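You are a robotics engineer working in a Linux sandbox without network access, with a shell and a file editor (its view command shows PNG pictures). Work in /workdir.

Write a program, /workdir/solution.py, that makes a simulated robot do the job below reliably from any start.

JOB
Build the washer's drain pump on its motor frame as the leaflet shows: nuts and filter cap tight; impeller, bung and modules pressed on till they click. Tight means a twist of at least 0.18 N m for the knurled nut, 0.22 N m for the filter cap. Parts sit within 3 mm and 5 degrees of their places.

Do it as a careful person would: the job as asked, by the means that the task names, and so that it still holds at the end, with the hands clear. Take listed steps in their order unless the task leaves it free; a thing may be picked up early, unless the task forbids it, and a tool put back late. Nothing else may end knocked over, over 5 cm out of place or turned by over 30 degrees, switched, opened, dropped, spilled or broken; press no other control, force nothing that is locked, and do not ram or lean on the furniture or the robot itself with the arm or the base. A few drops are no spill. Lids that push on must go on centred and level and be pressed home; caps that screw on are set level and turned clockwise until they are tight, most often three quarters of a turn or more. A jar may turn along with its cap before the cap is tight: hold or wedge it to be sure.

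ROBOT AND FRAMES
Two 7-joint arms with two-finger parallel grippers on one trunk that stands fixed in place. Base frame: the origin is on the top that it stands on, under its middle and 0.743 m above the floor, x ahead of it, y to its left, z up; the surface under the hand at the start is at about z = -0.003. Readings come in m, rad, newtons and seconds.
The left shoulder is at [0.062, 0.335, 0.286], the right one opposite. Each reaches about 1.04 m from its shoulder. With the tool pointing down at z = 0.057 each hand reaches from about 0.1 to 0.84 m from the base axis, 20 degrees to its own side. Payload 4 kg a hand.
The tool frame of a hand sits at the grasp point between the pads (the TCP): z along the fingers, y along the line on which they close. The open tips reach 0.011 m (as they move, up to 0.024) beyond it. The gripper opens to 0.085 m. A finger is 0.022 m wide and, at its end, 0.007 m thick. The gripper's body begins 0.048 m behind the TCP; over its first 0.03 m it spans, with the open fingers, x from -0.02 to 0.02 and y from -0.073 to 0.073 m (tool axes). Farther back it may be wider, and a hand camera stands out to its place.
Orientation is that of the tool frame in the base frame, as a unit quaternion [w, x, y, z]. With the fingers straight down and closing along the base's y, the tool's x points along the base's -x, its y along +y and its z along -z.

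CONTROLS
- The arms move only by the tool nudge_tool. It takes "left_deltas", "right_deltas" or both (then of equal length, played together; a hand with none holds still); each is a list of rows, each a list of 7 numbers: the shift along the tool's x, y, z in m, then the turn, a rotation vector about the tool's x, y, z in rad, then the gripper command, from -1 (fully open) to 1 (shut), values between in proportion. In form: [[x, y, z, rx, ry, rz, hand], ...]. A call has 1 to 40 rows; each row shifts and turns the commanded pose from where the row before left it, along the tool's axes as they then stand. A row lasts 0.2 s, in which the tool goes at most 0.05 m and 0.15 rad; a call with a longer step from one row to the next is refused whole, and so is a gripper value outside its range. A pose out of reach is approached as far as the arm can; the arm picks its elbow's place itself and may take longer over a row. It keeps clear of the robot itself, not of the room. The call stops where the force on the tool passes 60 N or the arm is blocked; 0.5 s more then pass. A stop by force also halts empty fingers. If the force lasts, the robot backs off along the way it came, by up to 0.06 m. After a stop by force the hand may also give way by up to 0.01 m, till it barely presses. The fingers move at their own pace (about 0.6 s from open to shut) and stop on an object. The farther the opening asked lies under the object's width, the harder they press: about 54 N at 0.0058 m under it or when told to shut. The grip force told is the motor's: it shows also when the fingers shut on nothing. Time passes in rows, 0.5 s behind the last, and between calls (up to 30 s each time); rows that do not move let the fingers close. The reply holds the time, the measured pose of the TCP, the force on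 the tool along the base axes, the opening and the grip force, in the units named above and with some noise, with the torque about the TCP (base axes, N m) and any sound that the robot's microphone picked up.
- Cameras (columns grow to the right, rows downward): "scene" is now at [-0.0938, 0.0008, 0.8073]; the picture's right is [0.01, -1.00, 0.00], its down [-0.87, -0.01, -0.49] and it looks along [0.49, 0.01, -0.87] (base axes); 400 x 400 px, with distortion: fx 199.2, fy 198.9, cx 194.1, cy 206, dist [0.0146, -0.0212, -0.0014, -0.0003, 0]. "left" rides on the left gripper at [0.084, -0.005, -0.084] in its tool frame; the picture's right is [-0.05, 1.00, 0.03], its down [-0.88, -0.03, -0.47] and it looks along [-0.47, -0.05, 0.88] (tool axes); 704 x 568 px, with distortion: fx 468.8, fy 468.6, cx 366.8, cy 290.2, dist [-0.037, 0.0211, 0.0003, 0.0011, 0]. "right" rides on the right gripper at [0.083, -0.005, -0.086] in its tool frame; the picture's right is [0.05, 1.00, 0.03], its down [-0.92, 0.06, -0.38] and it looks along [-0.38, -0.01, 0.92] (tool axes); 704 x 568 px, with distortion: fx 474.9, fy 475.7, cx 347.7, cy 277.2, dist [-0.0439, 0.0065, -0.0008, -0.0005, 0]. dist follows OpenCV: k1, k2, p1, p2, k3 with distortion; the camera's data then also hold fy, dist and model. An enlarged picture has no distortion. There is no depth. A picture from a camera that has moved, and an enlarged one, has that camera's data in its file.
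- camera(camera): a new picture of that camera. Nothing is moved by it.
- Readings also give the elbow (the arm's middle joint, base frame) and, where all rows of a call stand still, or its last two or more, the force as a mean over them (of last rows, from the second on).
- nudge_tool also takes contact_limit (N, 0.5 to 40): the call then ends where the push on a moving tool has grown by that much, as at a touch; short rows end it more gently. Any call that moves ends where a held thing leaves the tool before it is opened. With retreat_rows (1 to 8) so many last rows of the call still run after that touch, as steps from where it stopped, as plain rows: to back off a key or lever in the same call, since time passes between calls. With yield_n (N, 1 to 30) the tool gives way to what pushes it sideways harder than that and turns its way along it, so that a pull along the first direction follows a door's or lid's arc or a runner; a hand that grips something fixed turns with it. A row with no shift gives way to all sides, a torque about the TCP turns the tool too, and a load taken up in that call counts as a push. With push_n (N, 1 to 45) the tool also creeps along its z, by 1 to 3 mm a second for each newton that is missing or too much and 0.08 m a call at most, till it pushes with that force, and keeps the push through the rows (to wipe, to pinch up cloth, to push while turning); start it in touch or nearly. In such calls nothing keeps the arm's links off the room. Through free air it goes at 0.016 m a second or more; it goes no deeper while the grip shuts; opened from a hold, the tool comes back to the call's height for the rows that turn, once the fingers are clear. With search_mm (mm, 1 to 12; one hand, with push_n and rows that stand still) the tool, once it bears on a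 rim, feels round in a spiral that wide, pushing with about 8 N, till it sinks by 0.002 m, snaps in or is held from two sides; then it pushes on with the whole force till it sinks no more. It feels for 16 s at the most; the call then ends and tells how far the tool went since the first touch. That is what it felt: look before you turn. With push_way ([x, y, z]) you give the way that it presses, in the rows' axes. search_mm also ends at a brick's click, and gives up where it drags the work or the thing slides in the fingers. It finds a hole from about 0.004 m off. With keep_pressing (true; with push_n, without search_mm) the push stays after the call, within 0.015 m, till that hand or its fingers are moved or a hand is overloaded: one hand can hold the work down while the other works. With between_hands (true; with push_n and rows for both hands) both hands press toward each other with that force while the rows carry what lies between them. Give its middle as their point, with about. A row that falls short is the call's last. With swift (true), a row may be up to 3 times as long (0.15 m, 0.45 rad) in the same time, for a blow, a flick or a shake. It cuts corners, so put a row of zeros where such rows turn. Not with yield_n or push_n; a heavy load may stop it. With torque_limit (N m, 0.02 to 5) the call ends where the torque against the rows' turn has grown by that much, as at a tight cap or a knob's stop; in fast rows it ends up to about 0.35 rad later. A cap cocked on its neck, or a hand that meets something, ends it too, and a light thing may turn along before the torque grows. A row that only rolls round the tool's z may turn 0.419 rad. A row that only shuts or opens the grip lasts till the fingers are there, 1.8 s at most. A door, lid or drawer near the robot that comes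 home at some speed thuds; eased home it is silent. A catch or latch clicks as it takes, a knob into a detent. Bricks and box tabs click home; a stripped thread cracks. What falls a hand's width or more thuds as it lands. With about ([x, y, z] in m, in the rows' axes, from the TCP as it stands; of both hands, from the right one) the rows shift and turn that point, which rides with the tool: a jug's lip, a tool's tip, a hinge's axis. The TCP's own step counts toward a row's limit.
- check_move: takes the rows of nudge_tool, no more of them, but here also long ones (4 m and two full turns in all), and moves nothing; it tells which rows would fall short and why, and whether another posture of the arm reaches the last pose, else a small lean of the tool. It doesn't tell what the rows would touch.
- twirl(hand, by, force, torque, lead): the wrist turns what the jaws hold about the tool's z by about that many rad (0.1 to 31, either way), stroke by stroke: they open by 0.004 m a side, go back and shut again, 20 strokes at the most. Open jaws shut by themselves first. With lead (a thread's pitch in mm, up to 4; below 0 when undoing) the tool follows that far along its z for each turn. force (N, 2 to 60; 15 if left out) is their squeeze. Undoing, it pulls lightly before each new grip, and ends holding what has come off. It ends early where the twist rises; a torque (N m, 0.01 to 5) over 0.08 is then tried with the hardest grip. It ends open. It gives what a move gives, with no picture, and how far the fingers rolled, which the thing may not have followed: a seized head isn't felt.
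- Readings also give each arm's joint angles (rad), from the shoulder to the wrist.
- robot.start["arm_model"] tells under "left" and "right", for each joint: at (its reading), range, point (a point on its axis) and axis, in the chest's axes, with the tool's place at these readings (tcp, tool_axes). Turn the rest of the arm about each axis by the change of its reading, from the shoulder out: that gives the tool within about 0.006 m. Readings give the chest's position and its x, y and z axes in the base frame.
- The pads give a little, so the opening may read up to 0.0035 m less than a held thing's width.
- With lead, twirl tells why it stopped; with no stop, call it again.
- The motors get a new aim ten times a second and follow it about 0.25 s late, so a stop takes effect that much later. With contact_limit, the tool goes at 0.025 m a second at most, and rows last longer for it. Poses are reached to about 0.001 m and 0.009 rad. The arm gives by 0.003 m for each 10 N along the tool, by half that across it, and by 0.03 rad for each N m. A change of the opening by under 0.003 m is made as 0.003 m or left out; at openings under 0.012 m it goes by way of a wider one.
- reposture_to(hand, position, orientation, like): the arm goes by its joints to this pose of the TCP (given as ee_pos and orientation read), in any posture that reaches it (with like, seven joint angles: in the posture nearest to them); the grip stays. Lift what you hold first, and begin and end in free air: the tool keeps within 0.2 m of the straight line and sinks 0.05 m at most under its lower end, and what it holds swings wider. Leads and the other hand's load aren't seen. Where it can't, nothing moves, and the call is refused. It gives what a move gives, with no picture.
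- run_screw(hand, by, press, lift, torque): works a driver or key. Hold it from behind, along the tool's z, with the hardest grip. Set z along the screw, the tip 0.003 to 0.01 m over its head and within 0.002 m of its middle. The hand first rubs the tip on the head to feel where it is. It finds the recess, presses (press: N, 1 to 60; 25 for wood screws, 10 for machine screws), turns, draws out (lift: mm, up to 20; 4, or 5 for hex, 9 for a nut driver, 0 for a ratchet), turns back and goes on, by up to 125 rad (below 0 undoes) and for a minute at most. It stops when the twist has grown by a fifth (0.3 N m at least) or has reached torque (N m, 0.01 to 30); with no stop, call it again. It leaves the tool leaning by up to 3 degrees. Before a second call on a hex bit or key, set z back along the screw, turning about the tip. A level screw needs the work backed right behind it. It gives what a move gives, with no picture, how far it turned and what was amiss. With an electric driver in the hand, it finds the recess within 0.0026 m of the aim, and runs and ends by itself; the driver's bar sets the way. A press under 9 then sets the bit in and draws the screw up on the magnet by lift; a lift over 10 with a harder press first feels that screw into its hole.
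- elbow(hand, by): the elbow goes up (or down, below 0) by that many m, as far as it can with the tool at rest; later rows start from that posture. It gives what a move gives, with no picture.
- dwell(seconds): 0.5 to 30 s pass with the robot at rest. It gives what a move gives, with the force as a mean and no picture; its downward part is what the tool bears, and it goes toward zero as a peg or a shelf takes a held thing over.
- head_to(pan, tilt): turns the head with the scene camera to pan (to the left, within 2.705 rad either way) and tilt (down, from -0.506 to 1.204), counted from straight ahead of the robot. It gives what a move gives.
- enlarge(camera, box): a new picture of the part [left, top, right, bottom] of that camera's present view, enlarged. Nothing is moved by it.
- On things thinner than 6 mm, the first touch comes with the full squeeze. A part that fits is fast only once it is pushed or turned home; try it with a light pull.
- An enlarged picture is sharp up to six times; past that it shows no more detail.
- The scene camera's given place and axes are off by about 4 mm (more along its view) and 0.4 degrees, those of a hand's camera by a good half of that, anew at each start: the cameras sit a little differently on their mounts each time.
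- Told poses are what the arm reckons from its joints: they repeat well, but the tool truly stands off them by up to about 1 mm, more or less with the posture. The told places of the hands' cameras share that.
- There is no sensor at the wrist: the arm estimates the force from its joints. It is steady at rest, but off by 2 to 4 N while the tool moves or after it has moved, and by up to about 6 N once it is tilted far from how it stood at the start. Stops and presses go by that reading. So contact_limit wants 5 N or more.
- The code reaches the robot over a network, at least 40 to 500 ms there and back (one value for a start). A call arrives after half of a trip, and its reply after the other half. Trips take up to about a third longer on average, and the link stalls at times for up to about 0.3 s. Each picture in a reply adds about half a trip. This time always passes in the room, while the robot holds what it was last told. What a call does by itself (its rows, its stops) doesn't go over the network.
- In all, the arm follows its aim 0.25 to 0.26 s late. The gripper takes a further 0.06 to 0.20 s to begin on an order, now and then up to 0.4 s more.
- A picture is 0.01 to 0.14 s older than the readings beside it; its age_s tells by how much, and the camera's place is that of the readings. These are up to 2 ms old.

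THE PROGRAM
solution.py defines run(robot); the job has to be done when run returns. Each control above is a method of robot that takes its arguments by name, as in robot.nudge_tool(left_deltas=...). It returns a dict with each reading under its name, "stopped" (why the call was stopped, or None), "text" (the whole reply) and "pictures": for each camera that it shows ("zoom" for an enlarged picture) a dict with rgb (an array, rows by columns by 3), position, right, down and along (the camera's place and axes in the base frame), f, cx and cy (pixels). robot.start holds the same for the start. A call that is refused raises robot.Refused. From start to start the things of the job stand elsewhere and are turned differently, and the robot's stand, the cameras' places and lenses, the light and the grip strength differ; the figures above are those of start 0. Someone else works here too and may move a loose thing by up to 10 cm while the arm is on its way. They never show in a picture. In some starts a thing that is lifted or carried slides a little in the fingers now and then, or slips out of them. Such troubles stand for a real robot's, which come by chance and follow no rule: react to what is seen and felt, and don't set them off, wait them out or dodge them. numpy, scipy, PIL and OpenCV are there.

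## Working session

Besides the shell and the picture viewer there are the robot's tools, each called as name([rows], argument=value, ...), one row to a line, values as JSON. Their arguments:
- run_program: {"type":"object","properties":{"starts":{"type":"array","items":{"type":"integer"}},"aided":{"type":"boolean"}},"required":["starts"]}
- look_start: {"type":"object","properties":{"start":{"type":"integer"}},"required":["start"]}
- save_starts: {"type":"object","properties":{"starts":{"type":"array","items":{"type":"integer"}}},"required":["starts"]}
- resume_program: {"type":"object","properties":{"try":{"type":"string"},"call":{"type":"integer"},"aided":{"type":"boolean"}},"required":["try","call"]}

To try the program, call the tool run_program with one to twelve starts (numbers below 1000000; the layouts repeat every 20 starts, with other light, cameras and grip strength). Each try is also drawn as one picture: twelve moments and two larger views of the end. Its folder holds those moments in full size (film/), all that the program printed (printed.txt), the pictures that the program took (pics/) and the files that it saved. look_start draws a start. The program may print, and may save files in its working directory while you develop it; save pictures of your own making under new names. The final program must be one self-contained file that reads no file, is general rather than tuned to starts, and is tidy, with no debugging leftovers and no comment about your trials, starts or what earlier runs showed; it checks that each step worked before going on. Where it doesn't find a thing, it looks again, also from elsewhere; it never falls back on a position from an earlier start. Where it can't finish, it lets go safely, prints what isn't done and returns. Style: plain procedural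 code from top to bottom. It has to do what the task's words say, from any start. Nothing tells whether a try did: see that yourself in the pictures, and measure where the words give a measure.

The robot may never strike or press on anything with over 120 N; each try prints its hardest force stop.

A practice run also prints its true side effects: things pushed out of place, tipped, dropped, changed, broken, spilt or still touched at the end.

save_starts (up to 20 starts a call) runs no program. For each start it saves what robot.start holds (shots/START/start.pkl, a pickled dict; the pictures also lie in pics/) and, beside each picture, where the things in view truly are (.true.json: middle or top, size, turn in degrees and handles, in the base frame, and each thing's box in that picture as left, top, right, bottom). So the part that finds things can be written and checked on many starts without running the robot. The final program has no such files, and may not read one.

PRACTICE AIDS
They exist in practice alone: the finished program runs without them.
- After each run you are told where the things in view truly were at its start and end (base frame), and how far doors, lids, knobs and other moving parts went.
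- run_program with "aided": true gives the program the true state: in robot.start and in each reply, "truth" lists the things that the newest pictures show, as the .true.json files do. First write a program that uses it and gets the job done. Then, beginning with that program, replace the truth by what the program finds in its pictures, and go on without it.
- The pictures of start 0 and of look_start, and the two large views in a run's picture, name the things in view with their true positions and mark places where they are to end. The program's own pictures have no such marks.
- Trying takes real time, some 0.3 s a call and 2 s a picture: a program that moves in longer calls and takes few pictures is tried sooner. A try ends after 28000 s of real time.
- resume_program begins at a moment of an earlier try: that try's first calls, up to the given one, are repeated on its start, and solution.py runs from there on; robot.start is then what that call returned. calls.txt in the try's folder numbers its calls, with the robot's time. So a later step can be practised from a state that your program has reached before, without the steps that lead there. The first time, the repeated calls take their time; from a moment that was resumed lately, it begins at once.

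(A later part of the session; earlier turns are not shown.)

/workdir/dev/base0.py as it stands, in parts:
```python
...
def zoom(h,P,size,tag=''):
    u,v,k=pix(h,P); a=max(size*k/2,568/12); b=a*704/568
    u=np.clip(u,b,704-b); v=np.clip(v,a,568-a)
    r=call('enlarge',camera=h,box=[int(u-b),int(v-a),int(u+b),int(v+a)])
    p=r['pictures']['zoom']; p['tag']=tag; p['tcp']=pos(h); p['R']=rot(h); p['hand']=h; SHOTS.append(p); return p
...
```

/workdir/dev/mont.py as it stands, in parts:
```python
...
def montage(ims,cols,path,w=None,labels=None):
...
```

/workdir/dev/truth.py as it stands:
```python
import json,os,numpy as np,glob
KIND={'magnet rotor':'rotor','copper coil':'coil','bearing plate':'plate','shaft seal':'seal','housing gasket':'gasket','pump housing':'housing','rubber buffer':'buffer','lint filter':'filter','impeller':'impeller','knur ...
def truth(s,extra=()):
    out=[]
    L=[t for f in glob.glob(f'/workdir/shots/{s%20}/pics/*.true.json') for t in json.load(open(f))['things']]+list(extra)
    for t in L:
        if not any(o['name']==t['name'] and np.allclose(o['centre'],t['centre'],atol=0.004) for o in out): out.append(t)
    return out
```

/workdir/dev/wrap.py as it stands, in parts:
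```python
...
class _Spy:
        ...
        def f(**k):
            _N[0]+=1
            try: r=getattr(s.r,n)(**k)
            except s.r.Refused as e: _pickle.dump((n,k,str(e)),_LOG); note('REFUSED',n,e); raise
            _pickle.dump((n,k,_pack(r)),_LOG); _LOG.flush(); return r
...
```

```bash
cd /workdir && cat src/40_motion.py src/50_look.py src/60_survey.py dev/wrap.py dev/lib.py
```

```text
# ---------------------------------------------------------------- moving the arms

OPEN = 0.085
DOWN = pose(axes=np.diag([-1.0, 1.0, -1.0]))
state = {}
arms = {}


class Trouble(Exception):
    """A step did not go as intended."""


def call(control, **arguments):
    try:
        reply = getattr(state["robot"], control)(**arguments)
    except state["robot"].Refused as refusal:
        raise Trouble(f"{control} was refused: {refusal}") from None
    if "time_s" in reply:
        state["reply"] = reply
    return reply


def reading(hand, name):
    return np.array(state["reply"][f"{hand}_{name}"], float)


def tool(hand):
    return pose(reading(hand, "ee_pos"), Rotation.from_quat(np.roll(reading(hand, "orientation"), -1)).as_matrix())


def downward(place, yaw=0.0, lean=0.0):
    """A tool pose that points down, its camera looking towards yaw; lean tips the camera's side up."""
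    return pose(place, turn(yaw * Z)) @ DOWN @ spin(lean * Y)


def other(hand):
    return HANDS[hand == "left"]


def shoulder(hand):
    return apply(state["chest"], arms[hand]["model"]["point"][1])


def heading_of(hand, place):
    return np.arctan2(*(place - shoulder(hand))[1::-1])


def forward(hand, joints):
    """The tool's pose at these joint angles, and a point on and the direction of each joint's axis."""
    model = arms[hand]["model"]
    chain, points, axes = state["chest"], [], []
    for point, axis, angle in zip(model["point"], model["axis"], joints - model["at"]):
        points.append(apply(chain, point))
        axes.append(chain[:3, :3] @ axis)
        rotation = turn(axis * angle)
        chain = chain @ pose(point - rotation @ point, rotation)
    return chain @ pose(model["tcp"], model["tool_axes"].T), np.array(points), np.array(axes)


def posture(hand, target, margin=0.05):
    """Joint angles, elbow up, that reach the target clear of the joints' ends; None if there are none."""
    model = arms[hand]["model"]
    wrist = apply(inverse(state["chest"]) @ target, -0.31 * Z) - model["point"][1]
    if not 0.24 < length(wrist) < 0.725:
        return None
    heading = np.arctan2(wrist[1], wrist[0]) * model["axis"][0, 2]
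    joints = np.array([heading, 0.5, 0, 1.6, 0, 1.04, 0])
    joints[6] = yaw_of(inverse(forward(hand, joints)[0]) @ target) * np.sign(model["axis"][6] @ model["tool_axes"][2])
    for _ in range(25):
        now, points, axes = forward(hand, joints)
        miss = np.r_[target[:3, 3] - now[:3, 3], 0.3 * cv2.Rodrigues(target[:3, :3] @ now[:3, :3].T)[0][:, 0]]
        if length(miss) < 0.2 * MM:
            joints = wrap(joints)
            slack = np.minimum(joints - model["range"][:, 0], model["range"][:, 1] - joints)
            return joints if (slack > margin * np.array([2, 2, 2, 0.4, 2, 2, 3])).all() else None
        slopes = np.vstack([np.cross(axes, now[:3, 3] - points).T, 0.3 * axes.T]) * [1, 1, 0, 1, 1, 1, 1]
        step = slopes.T @ np.linalg.solve(slopes @ slopes.T + 1e-5 * np.eye(6), miss)
        joints = joints + step * min(1, 0.5 / np.abs(step).max())
    return None


def line(start, end, stride=0.045, swing=0.14):
    """Poses from just after start to end, in even steps."""
    rotation = turn_vector(inverse(start) @ end)
    count = int(max(length(end[:3, 3] - start[:3, 3]) / stride, length(rotation) / swing)) + 1
    return [pose(start[:3, 3] + share * (end[:3, 3] - start[:3, 3]), start[:3, :3] @ turn(share * rotation))
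            for share in np.arange(1, count + 1) / count]


def follow(hand, poses, opening=None, **options):
    """Send the tool from where it stands through these poses, one row each. Returns the reply."""
    if opening is not None:
        arms[hand]["opening"] = float(np.clip(opening, 0, OPEN))
    steps = [inverse(before) @ after for before, after in zip([tool(hand)] + poses, poses)]
    rows = [np.r_[step[:3, 3], turn_vector(step), 1 - 2 * arms[hand]["opening"] / OPEN].tolist() for step in steps]
    for first in range(0, len(rows), 40):
        reply = call("nudge_tool", **{f"{hand}_deltas": rows[first:first + 40]}, **options)
        if reply["stopped"]:
            break
    return reply


def move(hand, target, opening=None, stride=0.045, **options):
    return follow(hand, line(tool(hand), target, stride), opening, **options)


def grip(hand, opening):
    follow(hand, [tool(hand)], opening)
    return float(reading(hand, "grip_width"))


def swing_path(hand, start, target):
    """Poses from start to target round the shoulder, turning the wrist the way its joint allows."""
    goal = posture(hand, target, 0)
    if goal is None:
        raise Trouble(f"the {hand} arm does not reach")
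    now = reading(hand, "joint angles")
    ends = np.array([start[:3, 3], target[:3, 3]]) - shoulder(hand)
    radii, headings = length(ends[:, :2]), np.arctan2(ends[:, 1], ends[:, 0])
    sweep = length([radii.max() * (headings[1] - headings[0]), radii[1] - radii[0], ends[1, 2] - ends[0, 2]])
    shares = np.linspace(0, 1, 13)
    turning = sum(gap(forward(hand, now + a * (goal - now))[0], forward(hand, now + b * (goal - now))[0])[1]
                  for a, b in zip(shares, shares[1:]))
    count = int(max(sweep / 0.044, turning / 0.13)) + 1
    path = [start]
    for share in np.arange(1, count) / count:
        radius, heading, height = (np.interp(share, [0, 1], v) for v in (radii, headings, ends[:, 2]))
        place = shoulder(hand) + [radius * np.cos(heading), radius * np.sin(heading), height]
        path += line(path[-1], pose(place, forward(hand, now + share * (goal - now))[0][:3, :3]), 0.049, 0.148)
    return path[1:] + line(path[-1], target, 0.02, 0.08)


# ---------------------------------------------------------------- looking

def camera_pose(picture):
    axes = np.array([picture["right"], picture["down"], picture["along"]]).T
    return pose(picture["position"], Rotation.from_matrix(axes).as_matrix())


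def lens(camera):
    """What a camera would see now, without taking a picture."""
    picture = state["cameras"][camera]
    eye = tool(camera) @ arms[camera]["mount"] @ arms[camera]["trim"] if camera in HANDS else camera_pose(picture)
    return dict(rgb=picture["rgb"], f=picture["f"], centre=np.array([picture["cx"], picture["cy"]]), eye=eye)


def look(camera, points=None, margin=0.0):
    """Take a view: the whole field, or enlarged to hold these points and a margin round them."""
    whole = lens(camera)
    size = np.array(whole["rgb"].shape[1::-1], float)
    middle, share = size / 2, 1.0
    if points is not None:
        pixels = np.clip(project(whole, points), 0, size)
        border = margin * whole["f"] / length(points - whole["eye"][:3, 3]).min()
        share = np.clip(((np.ptp(pixels, axis=0) + 2 * border) / size).max(), 1 / 6, 1)
        middle = np.clip((pixels.min(0) + pixels.max(0)) / 2, share * size / 2, size - share * size / 2)
    box = np.clip(np.r_[middle - share * size / 2, middle + share * size / 2], 0, np.r_[size, size])
    picture = call("enlarge", camera=camera, box=box.tolist())["pictures"]["zoom"]
    view = dict(rgb=picture["rgb"], tones=cv2.GaussianBlur(tones(picture["rgb"]), (0, 0), 0.8), f=picture["f"],
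                centre=np.array([picture["cx"], picture["cy"]]), eye=camera_pose(picture), fingers=[])
    if camera in HANDS:
        view["hand"] = camera
        view["tool"] = view["eye"] @ inverse(arms[camera]["mount"])
        view["eye"] = view["eye"] @ arms[camera]["trim"]
        view["fingers"] = placed(finger_shape(float(reading(camera, "grip_width"))), view["tool"])
    return view


def eye_on(hand, point, distance, yaw, lean):
    """The tool pose at which the hand's camera has the point in clear view at that distance."""
    eye = downward((0, 0, 0), yaw, lean) @ arms[hand]["mount"]
    return downward(point - apply(eye, distance * unit(Z - 0.1 * Y)), yaw, lean)


def wake(robot):
    """Take over the readings that the robot starts with."""
    start = robot.start
    state.update(robot=robot, reply=start, cameras=dict(start["pictures"]),
                 chest=pose(start["chest position"], Rotation.from_matrix(np.transpose(start["chest axes"])).as_matrix()))
    for camera in HANDS + ("scene",):
        if camera not in state["cameras"]:
            state["cameras"][camera] = call("camera", camera=camera)["pictures"][camera]
    for hand in HANDS:
        model = {name: np.array(value, float) for name, value in start["arm_model"][hand].items()}
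        model.update(axis=unit(model["axis"]), tool_axes=Rotation.from_matrix(model["tool_axes"]).as_matrix())
        arms[hand] = dict(model=model, opening=OPEN, trim=np.eye(4),
                          mount=inverse(tool(hand)) @ camera_pose(state["cameras"][hand]))


# ---------------------------------------------------------------- getting to know the bench

def outward(hand):
    return 1 if hand == "left" else -1


def lookout(hand, x, y):
    """A pose high over the bench from which the hand's camera looks straight down on its own side."""
    return downward((x, outward(hand) * (y + 0.04), 0.35), outward(hand) * np.pi / 2, 0.4)


def park(hand):
    if gap(tool(hand), lookout(hand, 0.26, 0.55))[0] > 0.03:
        travel(hand, lookout(hand, 0.26, 0.55), OPEN)


def frame_views(hand):
    """Views of the frame from far and near and from several sides."""
    frame, views = world["frame"], []
    for distance, aside in ((0.42, 2.9), (0.42, 0.4), (0.24, 0.4), (0.24, 2.3), (0.24, 1.2)):
        yaw = heading_of(hand, frame[:3, 3]) + outward(hand) * aside
        options = [eye_on(hand, apply(frame, 0.03 * Z), nearer * distance, yaw - outward(hand) * back * aside, lean)
                   for lean in (0, -0.25, 0.25) for nearer in (1, 0.9) for back in (0, 0.2, 0.4)]
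        options = [option for option in options if option[2, 3] > 0.14 and posture(hand, option) is not None]
        if options:
            travel(hand, options[0], OPEN)
            call("dwell", seconds=0.5)
            views.append(look(hand, corners(shape_of("frame", frame)), 0.025))
    return views


def calibrate(hand, views):
    """Find how the hand's camera truly sits, the frame's pose and the kit's scale from views of the frame."""
    arm, frame, sightings = arms[hand], world["frame"], []
    for view in views:
        where, _ = locate(view, "frame", [frame @ spin(a * Z) for a in (-0.06, -0.03, 0, 0.03, 0.06)], 0.03)
        for reach in (6 * MM, 3 * MM):
            where, support = fit([view], shape_of("frame"), where, [0.02] * 3 + [0.02] * 3, reach=reach)
        if support > 0.55:
            sightings.append((view["tool"] @ arm["mount"], inverse(view["eye"]) @ where))
    if len(sightings) < 3:
        raise Trouble(f"the {hand} camera does not make out the frame")

    def misfit(x):
        errors = [inverse(pose(x[6:9], turn(x[9:12]) @ turn(yaw_of(frame) * Z))) @ eye @ pose(x[:3], turn(x[3:6]))
                  @ pose(seen[:3, 3] * (1 + x[12]), seen[:3, :3]) for eye, seen in sightings]
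        return np.r_[np.ravel([np.r_[error[:3, 3] / (0.25 * MM), turn_vector(error) / 0.002] for error in errors]),
                     x[:3] / (3 * MM), x[3:6] / 0.005, x[9:11] / 0.002, x[12] / 0.05]

    x = least_squares(misfit, np.r_[np.zeros(6), frame[:3, 3], np.zeros(4)], x_scale=MM, loss="soft_l1", f_scale=2).x
    arm["trim"] = pose(x[:3], turn(x[3:6]))
    world.update(frame=pose(x[6:9], turn((yaw_of(frame) + x[11]) * Z)), level=x[8], scale=world["scale"] * (1 + x[12]))


def touch_core(hand):
    """Correct the camera's height on the hand by a light touch on the frame's core."""
    frame = world["frame"]
    spot = apply(frame, world["scale"] * MM * np.array([0, -20, 24])) + tip_reach(0) * Z
    touching = downward(spot, yaw_of(frame) + np.pi / 2)
    if posture(hand, raised(touching, 0.1)) is None:
        return
    travel(hand, raised(touching, 0.1), 0)
    move(hand, raised(touching, 0.012), stride=0.03)
    touched = move(hand, raised(touching, -0.01), stride=2 * MM, contact_limit=6)["stopped"]
    error = tool(hand)[2, 3] - spot[2]
    move(hand, raised(touching, 0.1))
    if touched and abs(error) < 0.006:
        arms[hand]["trim"] = pose(-error * arms[hand]["mount"][2, :3]) @ arms[hand]["trim"]
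        world.update(frame=raised(frame, error), level=world["level"] + error)


def sweep(hand):
    """Views that cover the hand's side of the bench."""
    views = []
    for x, y in ((0.56, 0.06), (0.24, 0.06), (0.26, 0.3), (0.56, 0.3), (0.54, 0.5), (0.26, 0.55)):
        travel(hand, lookout(hand, x, y), OPEN)
        views.append(look(hand))
    return views


def find_leaflet(hand):
    """The shape of the leaflet's board, which stands behind the frame."""
    frame = world["frame"]
    options = [eye_on(hand, apply(frame, np.array([0, 0.19, 0.11])), distance, yaw_of(frame) + np.pi / 2
                      + outward(hand) * aside, -0.4) for aside in (0, 0.3, 0.6) for distance in (0.5, 0.42)]
    travel(hand, next(option for option in options + [tool(hand)] if posture(hand, option, 0.02) is not None), OPEN)
    return board_in(look(hand), frame)


def board_in(view, frame):
    blank = cv2.morphologyEx(view["rgb"], cv2.MORPH_CLOSE, cv2.getStructuringElement(cv2.MORPH_ELLIPSE, (25, 25)))
    view, boards = dict(view, tones=cv2.GaussianBlur(tones(blank), (0, 0), 0.8)), []
    for scale in np.arange(0.88, 1.05, 0.02):
        board, where = placed(SHAPES["leaflet"], np.eye(4), scale * MM), frame @ pose(0.13 * Y)
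        for spread in (0.1, 0.03):
            guesses = [where @ spin(a * Z) for a in np.arange(-0.15, 0.16, 0.03)]
            where, _ = match(view, board, guesses, spread, None, [])[0]
        where, support = fit([view], board, where, [0.01, 0.01, 0, 0, 0, 0.05], reach=0.012)
        boards.append((placed(board, where), support))
    state["lv"] = view
    return max(boards, key=lambda entry: entry[1])[0]


def survey():
    """Find the frame, calibrate both hands on it and return views of the whole bench."""
    world.update(level=0.0, scale=0.96)
    for hand in HANDS:
        park(hand)
    views = sweep("left") + sweep("right")
    frames = search(views, "frame", [-Z], [], 1)
    if not frames or frames[0][1] < 0.3:
        raise Trouble("the motor frame was not found")
    world["frame"] = frames[0][0]
    return views




# ---- dev logging wrapper
import pickle as _pickle, time as _time, os as _os, copy as _copy
np.set_printoptions(precision=2,suppress=True,linewidth=200)
_LOG=open('log.pkl','wb'); _NOTES=open('notes.txt','w'); _N=[0]
def note(*a):
    print(f"[{_N[0]} {state['reply']['time_s']:.0f}s]",*a,file=_NOTES,flush=True)
def _pack(r):
    r=dict(r); r['pictures']={k:dict(p,rgb=cv2.imencode('.png',np.asarray(p['rgb']),[cv2.IMWRITE_PNG_COMPRESSION,1])[1]) for k,p in r.get('pictures',{}).items()}; return r
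class _Spy:
    def __init__(s,r): s.r=r; s.start=r.start; s.Refused=r.Refused; _pickle.dump(('start',{},_pack(r.start)),_LOG)
    def __getattr__(s,n):
        def f(**k):
            _N[0]+=1
            try: r=getattr(s.r,n)(**k)
            except s.r.Refused as e: _pickle.dump((n,k,str(e)),_LOG); note('REFUSED',n,e); raise
            _pickle.dump((n,k,_pack(r)),_LOG); _LOG.flush(); return r
        return f
_run=run
def run(robot):
    _run(_Spy(robot))
import sys,pickle,json,os,re,glob,time
sys.path.insert(0,'/workdir/dev')
from mont import montage
from truth import truth,KIND
for _f in sorted(glob.glob('/workdir/src/*.py')): exec(compile(open(_f).read(),_f,'exec'))
np.set_printoptions(precision=3,suppress=True,linewidth=200)
cv2.setNumThreads(1)
def overlay(v,shape,covers=[],sp=1e-3,gamma=0.75,k=1,im=None,col=(0,255,0)):
    if im is None:
        im=(((v['rgb']/255.)**gamma)*255).astype(np.uint8)
        im=cv2.resize(im,None,fx=k,fy=k,interpolation=cv2.INTER_CUBIC)
    if not shape: return im
    pts,n,o=edges_of(v,shape,list(covers),sp)
    for p,oo in zip(project(v,pts),o):
        p=(p+0.5)*k-0.5
        cv2.circle(im,(int(p[0]*16),int(p[1]*16)),10,col if oo else (255,0,255),-1,cv2.LINE_AA,4)
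    return im
SCALE=[0.992,0.937,0.981,0.93,0.943,0.962,0.943,0.93,0.968,0.93,0.981,0.975,0.987,0.956,0.956,0.981,0.968,0.93,0.924,0.943]
def note(*a): print(*a)
def readlog(run,pics=True):
    f=open(f'/workdir/runs/{run}/log.pkl','rb'); out=[]
    while True:
        try: out.append(pickle.load(f))
        except Exception: return out
def unpack(r): return dict(r,pictures={k:dict(p,rgb=cv2.imdecode(p['rgb'],1)) for k,p in r.get('pictures',{}).items()})
class Replay:
    class Refused(Exception): pass
    def __init__(s,run,at=0): s.log=readlog(run); s.start=unpack(s.log[0][2]); s.i=at
    def __getattr__(s,n):
        def f(**k):
            s.i+=1
            if s.i>=len(s.log) or s.log[s.i][0]!=n: raise SystemExit(f'replay diverged at {s.i}: {n}')
            r=s.log[s.i][2]
            if isinstance(r,str): raise s.Refused(r)
            return unpack(r)
        return f
```

View /workdir/start0/pics/000_scene.png

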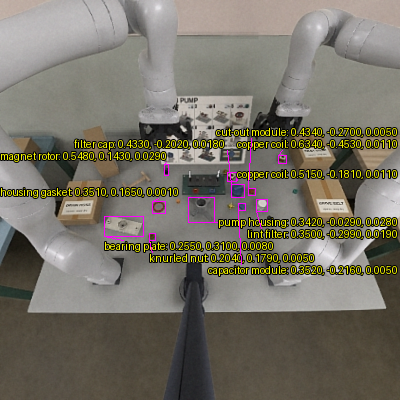

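```bash
cd /workdir && cat dev/e6.py dev/e7.py dev/t6.py dev/truth.py dev/mont.py; ls tmp | head -80; ls runs | head -60; cat shots/0/pics/000_scene.true.json | head -c 2500
```

```text
import pickle,time
np.set_printoptions(precision=2,suppress=True,linewidth=200)
def travel(h,T,w=None):
    a=tool(h); z=max(a[2,3],T[2,3]); up=raised(a,z-a[2,3]); top=raised(T,z-T[2,3])
    r=follow(h,line(a,up)+swing_path(h,up,top)+line(top,T),w)
    if r['stopped'] or gap(tool(h),T)[0]>0.006: print(h,T[:3,3],r['stopped'],gap(tool(h),T))
def strip(V): return [{k:v[k] for k in ('rgb','f','centre','eye','fingers','tool','hand') if k in v} for v in V]
def run(robot):
    wake(robot); D={}
    D['sweep']=strip(survey()); D['w0']=dict(world)
    for h in HANDS[::-1]:
        V=frame_views(h); D['cal'+h]=strip(V)
        try:
            calibrate(h,V); z=world['level']; touch_core(h)
            print(h,len(V),'F',world['frame'][:3,3]*1000,'s %.4f'%world['scale'],'touch %.2f'%((world['level']-z)*1000))
        except Trouble as e: print(e)
        D['w'+h]=dict(world)
        if (world['frame'][1,3]>0)==(h=='right'): world['leaflet']=find_leaflet(h); D['lv']=strip([state['lv']])
        if h=='right': park(h)
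    D['arms']=arms; D['chest']=state['chest']; D['world']=world
    pickle.dump(D,open('shots.pkl','wb'))
def rows_of(h,poses):
    steps = [inverse(before) @ after for before, after in zip([tool(h)] + poses, poses)]
    return [np.r_[step[:3, 3], turn_vector(step), -1].tolist() for step in steps]
def go(h,T):
    q=posture(h,T,0)
    path=swing_path(h,tool(h),T)
    c=call('check_move',**{h+'_deltas':rows_of(h,path[::-1][::1+len(path)//41][::-1])})
    r=follow(h,path); g=gap(tool(h),T)
    note('P',T[:3,3],'w %.3f'%length(apply(T,-0.31*Z)-shoulder(h)),'mine',q,'real',reading(h,'joint angles'),'gap %.1f %.3f'%(g[0]*1000,g[1]))
    if g[0]>0.01 or g[1]>0.05 or 'short' in c['text'] or _N[0]<3: note('   ',{k:v for k,v in c.items() if k!='pictures'})
    if g[0]>0.01 or g[1]>0.05:
        try:
            call('reposture_to',hand=h,position=T[:3,3].tolist(),orientation=np.roll(Rotation.from_matrix(T[:3,:3]).as_quat(),1).tolist(),like=q.tolist())
            note('   reposture',reading(h,'joint angles'),gap(tool(h),T))
        except Trouble as e: note(e)
def run(robot):
    wake(robot); go('right',lookout('right',0.26,0.55)); h='left'
    rng=np.random.default_rng(1); n=0
    while n<45:
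        T=downward([rng.uniform(0.1,0.7),rng.uniform(-0.2,0.5),0.3],rng.uniform(-3.14,3.14),rng.choice([0,0,0.4,-0.4,1.0]))
        if abs(T[1,3])<0.25 and T[0,3]<0.48: T[2,3]=0.2
        if posture(h,T) is None or length(apply(T,-0.31*Z)-shoulder(h))>0.705 or length((T[:3,3]-shoulder(h))[:2])<0.2 or length(T[:2,3])<0.22 or apply(T,-0.31*Z)[0]<0.12 or apply(T,-0.31*Z)[0]>0.7: continue
        go(h,T); n+=1
exec(open('/workdir/dev/lib.py').read())
ims=[]
for run in sys.argv[1:]:
    s=int(run.split('start')[1])
    D=pickle.load(open(f'runs/{run}/shots.pkl','rb')); arms.update(D['arms']); world.update(D['world'])
    V=D['sweep']
    if s in(20,25): arms['right']['trim']=pose(-(D['wleft']['level']-D['wright']['level'])*arms['right']['mount'][2,:3])@arms['right']['trim']
    for v in V: v['tones']=cv2.GaussianBlur(tones(v['rgb']),(0,0),0.8); v['eye']=v['tool']@arms[v['hand']]['mount']@arms[v['hand']]['trim']
    ex=[t for f in glob.glob(f'shots/{s%20+20}/pics/*.true.json') for t in json.load(open(f))['things']]
    world['leaflet']=board_in(D['lv'][0],world['frame']); T=truth(s,ex); covers=shape_of('frame',world['frame'])+world['leaflet']; t0=time.time(); out=[]; world['cartons']=carton_heights(V,covers)
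    for kind in list(KINDS)[1:]:
        n=1+(kind in PAIRS); r=search(V,kind,KINDS[kind]['downs'][:1],covers,n)
        tr=np.array([t['centre'][:2] for t in T if KIND.get(t['name'])==kind]).reshape(-1,2)
        e=[f"{sc:.2f}"+('' if len(tr) and length(tr-apply(w,corners(shape_of(kind))[:,2].max()/2*Z)[:2]).min()<0.004 else '!') for w,sc in r[:n+1]]
        out.append(kind[:4]+':'+','.join(e))
        for w,sc in r[:n]: covers=covers+shape_of(kind,w)
    t1=time.time(); world['cartons']=np.maximum(world['cartons'],wood_heights(V,covers))
    print(s,*out,f'{t1-t0:.0f}s {time.time()-t1:.0f}s')
    H=height_map(covers); ims.append(cv2.applyColorMap(np.uint8(np.clip(np.sqrt(H/0.27),0,1)*255),cv2.COLORMAP_TURBO)[::-1,:,::-1])
    if 'lv' in D: v=D['lv'][0]; ims[-1]=np.vstack([ims[-1],cv2.resize(overlay(v,world['leaflet'],sp=4e-3),(480,389))])
montage(ims,7,'tmp/a.png',280)
import json,os,numpy as np,glob
KIND={'magnet rotor':'rotor','copper coil':'coil','bearing plate':'plate','shaft seal':'seal','housing gasket':'gasket','pump housing':'housing','rubber buffer':'buffer','lint filter':'filter','impeller':'impeller','knurled nut':'nut','filter cap':'cap','drain bung':'bung','cut-out module':'cut-out','capacitor module':'capacitor'}
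def truth(s,extra=()):
    out=[]
    L=[t for f in glob.glob(f'/workdir/shots/{s%20}/pics/*.true.json') for t in json.load(open(f))['things']]+list(extra)
    for t in L:
        if not any(o['name']==t['name'] and np.allclose(o['centre'],t['centre'],atol=0.004) for o in out): out.append(t)
    return out
import cv2,numpy as np,pickle,sys
def montage(ims,cols,path,w=None,labels=None):
    out=[]
    for i,im in enumerate(ims):
        im=np.ascontiguousarray(im)
        if w: im=cv2.resize(im,(w,int(w*im.shape[0]/im.shape[1])),interpolation=cv2.INTER_AREA)
        else: im=im.copy()
        if labels: cv2.putText(im,str(labels[i]),(5,18),0,0.55,(255,255,0),1,cv2.LINE_AA)
        out.append(im)
    H=max(i.shape[0] for i in out); W=max(i.shape[1] for i in out)
    rows=(len(out)+cols-1)//cols
    M=np.zeros((rows*H,cols*W,3),np.uint8)
    for i,im in enumerate(out):
        M[i//cols*H:i//cols*H+im.shape[0],i%cols*W:i%cols*W+im.shape[1]]=im
    cv2.imwrite(path,M[:,:,::-1])
a.png
b.png
c.png
d.png
sc0.png
sc1.png
sc2.png
sc3.png
sc4.png
trim0.pkl
002_start0
004_start0
005_start0
006_start20
007_start0
008_start1
008_start10
008_start11
008_start14
008_start15
008_start16
008_start2
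008_start3
008_start4
008_start8
009_start20
011_start20
011_start21
011_start22
011_start23
011_start24
011_start25
011_start26
011_start27
011_start28
011_start29
012_start0
{"time_s": 0.0, "things": [{"name": "magnet rotor", "centre": [0.548, 0.143, 0.029], "size": [0.023, 0.023, 0.063], "yaw": -99.0, "tilt": 0, "foot_top_z": [-0.003, 0.06], "box": [164, 164, 168, 175]}, {"name": "copper coil", "centre": [0.515, -0.181, 0.011], "size": [0.027, 0.027, 0.028], "yaw": 139.0, "tilt": 0, "foot_top_z": [-0.003, 0.025], "box": [227, 172, 236, 181]}, {"name": "copper coil", "centre": [0.634, -0.453, 0.011], "size": [0.027, 0.027, 0.028], "yaw": 159.0, "tilt": 0, "foot_top_z": [-0.003, 0.025], "box": [278, 155, 286, 163]}, {"name": "bearing plate", "centre": [0.255, 0.31, 0.008], "size": [0.156, 0.057, 0.021], "yaw": -103.0, "tilt": 0, "foot_top_z": [-0.003, 0.018], "box": [104, 216, 143, 236]}, {"name": "shaft seal", "centre": [0.437, -0.479, 0.003], "size": [0.022, 0.022, 0.011], "yaw": -131.0, "tilt": 0, "foot_top_z": [-0.003, 0.008]}, {"name": "housing gasket", "centre": [0.351, 0.165, 0.001], "corners": [[0.337, 0.188, -0.002], [0.329, 0.15, -0.002], [0.367, 0.145, -0.002], [0.374, 0.176, -0.002]], "top_z": 0.004, "box": [152, 201, 165, 213]}, {"name": "pump housing", "centre": [0.342, -0.029, 0.028], "size": [0.154, 0.106, 0.061], "yaw": -139.0, "tilt": 0, "foot_top_z": [-0.003, 0.058], "box": [188, 197, 214, 222]}, {"name": "rubber buffer", "centre": [0.442, 0.163, 0.002], "size": [0.018, 0.018, 0.009], "yaw": 29.0, "tilt": 0, "foot_top_z": [-0.003, 0.006]}, {"name": "lint filter", "centre": [0.35, -0.299, 0.019], "size": [0.037, 0.037, 0.044], "yaw": 68.0, "tilt": 0, "foot_top_z": [-0.003, 0.042], "box": [256, 199, 267, 211]}, {"name": "impeller", "centre": [0.353, -0.165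, 0.004], "size": [0.031, 0.031, 0.014], "yaw": 74.0, "tilt": 0, "foot_top_z": [-0.003, 0.011]}, {"name": "knurled nut", "centre": [0.204, 0.179, 0.005], "size": [0.026, 0.026, 0.015], "yaw": -17.0, "tilt": 0, "foot_top_z": [-0.003, 0.012], "box": [149, 233, 155, 240]}, {"name": "knurled nut", "centre": [0.548, -0.154, 0.005], "size": [0.026, 0.026, 0.015], "yaw": 23.0, "tilt": 0, "foot_top_z": [-0.003, 0.012]}, {"name": "filter cap", "centre": [0.433, -0.202, 0.018], "size": [0.058, 0.058, 0.041], "yaw": -67.0, "tilt": 0, "foot_top_z": [-0.003, 0.039], "box": [231, 184, 244, 197]}, {"name": "drain bung", "centre": [0.376, 0.076, 0.006], "size": [0.016, 0.016, 0.018], "yaw": 44.0, "tilt": 0, "foot_top_z": [-0.003, 0.015]}, {"name": "cut-out module", "centre": [0.434, -0.27, 0.005], "size": [0.022, 0.015, 0.026], "yaw": -12.0, "tilt": 90, "foot_top_z": [-0.003,
```

```bash
cd /workdir && ls runs/005_start0 runs/005_start0/pics | head -100; ls runs/004_start0/pics runs/007_start0/pics | head -60; ls runs/011_start22/pics | head -70
```

```text
runs/005_start0:
calls.txt
film
film.png
pics
printed.txt
shots.pkl
solution.py

runs/005_start0/pics:
000_left.json
000_left.png
000_right.json
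000_right.png
000_scene.json
000_scene.png
008_zoom.json
008_zoom.png
014_zoom.json
014_zoom.png
020_zoom.json
020_zoom.png
026_zoom.json
026_zoom.png
034_zoom.json
034_zoom.png
040_zoom.json
040_zoom.png
046_zoom.json
046_zoom.png
052_zoom.json
052_zoom.png
060_zoom.json
060_zoom.png
065_zoom.json
065_zoom.png
072_zoom.json
072_zoom.png
078_zoom.json
078_zoom.png
086_zoom.json
086_zoom.png
092_zoom.json
092_zoom.png
098_zoom.json
098_zoom.png
104_zoom.json
104_zoom.png
111_zoom.json
111_zoom.png
117_zoom.json
117_zoom.png
122_zoom.json
122_zoom.png
128_zoom.json
128_zoom.png
135_zoom.json
135_zoom.png
141_zoom.json
141_zoom.png
147_zoom.json
147_zoom.png
152_zoom.json
152_zoom.png
159_zoom.json
159_zoom.png
165_zoom.json
165_zoom.png
170_zoom.json
170_zoom.png
176_zoom.json
176_zoom.png
183_zoom.json
183_zoom.png
188_zoom.json
188_zoom.png
194_zoom.json
194_zoom.png
199_zoom.json
199_zoom.png
209_zoom.json
209_zoom.png
214_zoom.json
214_zoom.png
219_zoom.json
219_zoom.png
225_zoom.json
225_zoom.png
231_zoom.json
231_zoom.png
237_zoom.json
237_zoom.png
242_zoom.json
242_zoom.png
247_zoom.json
247_zoom.png
254_zoom.json
254_zoom.png
259_zoom.json
259_zoom.png
runs/004_start0/pics:
000_left.json
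000_left.png
000_right.json
000_right.png
000_scene.json
000_scene.png
003_left.json
003_left.png
004_zoom.json
004_zoom.png
005_zoom.json
005_zoom.png
006_zoom.json
006_zoom.png
007_zoom.json
007_zoom.png
008_zoom.json
008_zoom.png
009_zoom.json
009_zoom.png
012_zoom.json
012_zoom.png

runs/007_start0/pics:
000_left.json
000_left.png
000_right.json
000_right.png
000_scene.json
000_scene.png
004_zoom.json
004_zoom.png
006_zoom.json
006_zoom.png
009_zoom.json
009_zoom.png
011_zoom.json
011_zoom.png
014_zoom.json
014_zoom.png
016_zoom.json
016_zoom.png
019_zoom.json
019_zoom.png
021_zoom.json
021_zoom.png
022_zoom.json
022_zoom.png
023_zoom.json
023_zoom.png
059_zoom.json
059_zoom.png
061_zoom.json
061_zoom.png
064_zoom.json
064_zoom.png
066_zoom.json
066_zoom.png
069_zoom.json
000_left.json
000_left.png
000_right.json
000_right.png
000_scene.json
000_scene.png
006_zoom.json
006_zoom.png
008_zoom.json
008_zoom.png
011_zoom.json
011_zoom.png
013_zoom.json
013_zoom.png
016_zoom.json
016_zoom.png
018_zoom.json
018_zoom.png
021_zoom.json
021_zoom.png
023_zoom.json
023_zoom.png
026_zoom.json
026_zoom.png
028_zoom.json
028_zoom.png
031_zoom.json
031_zoom.png
033_zoom.json
033_zoom.png
037_zoom.json
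037_zoom.png
041_zoom.json
041_zoom.png
044_zoom.json
044_zoom.png
048_zoom.json
048_zoom.png
052_zoom.json
052_zoom.png
060_zoom.json
060_zoom.png
066_zoom.json
066_zoom.png
070_zoom.json
070_zoom.png
073_zoom.json
073_zoom.png
077_zoom.json
077_zoom.png
080_zoom.json
080_zoom.png
```

```bash
cd /workdir && cat > tmp/m.py <<'E'
import sys; sys.path.insert(0,'dev')
from mont import montage
import cv2,glob
fs=sorted(glob.glob('runs/005_start0/pics/*zoom.png'))
ims=[cv2.imread(f)[:,:,::-1] for f in fs]
montage(ims,8,'tmp/a.png',230,[f.split('/')[-1][:3] for f in fs])
fs=sorted(glob.glob('runs/004_start0/pics/*zoom.png'))
ims=[cv2.imread(f)[:,:,::-1] for f in fs]
montage(ims,4,'tmp/b.png',480,[f.split('/')[-1][:3] for f in fs])
E
python tmp/m.py
```

```text
(no output)
```

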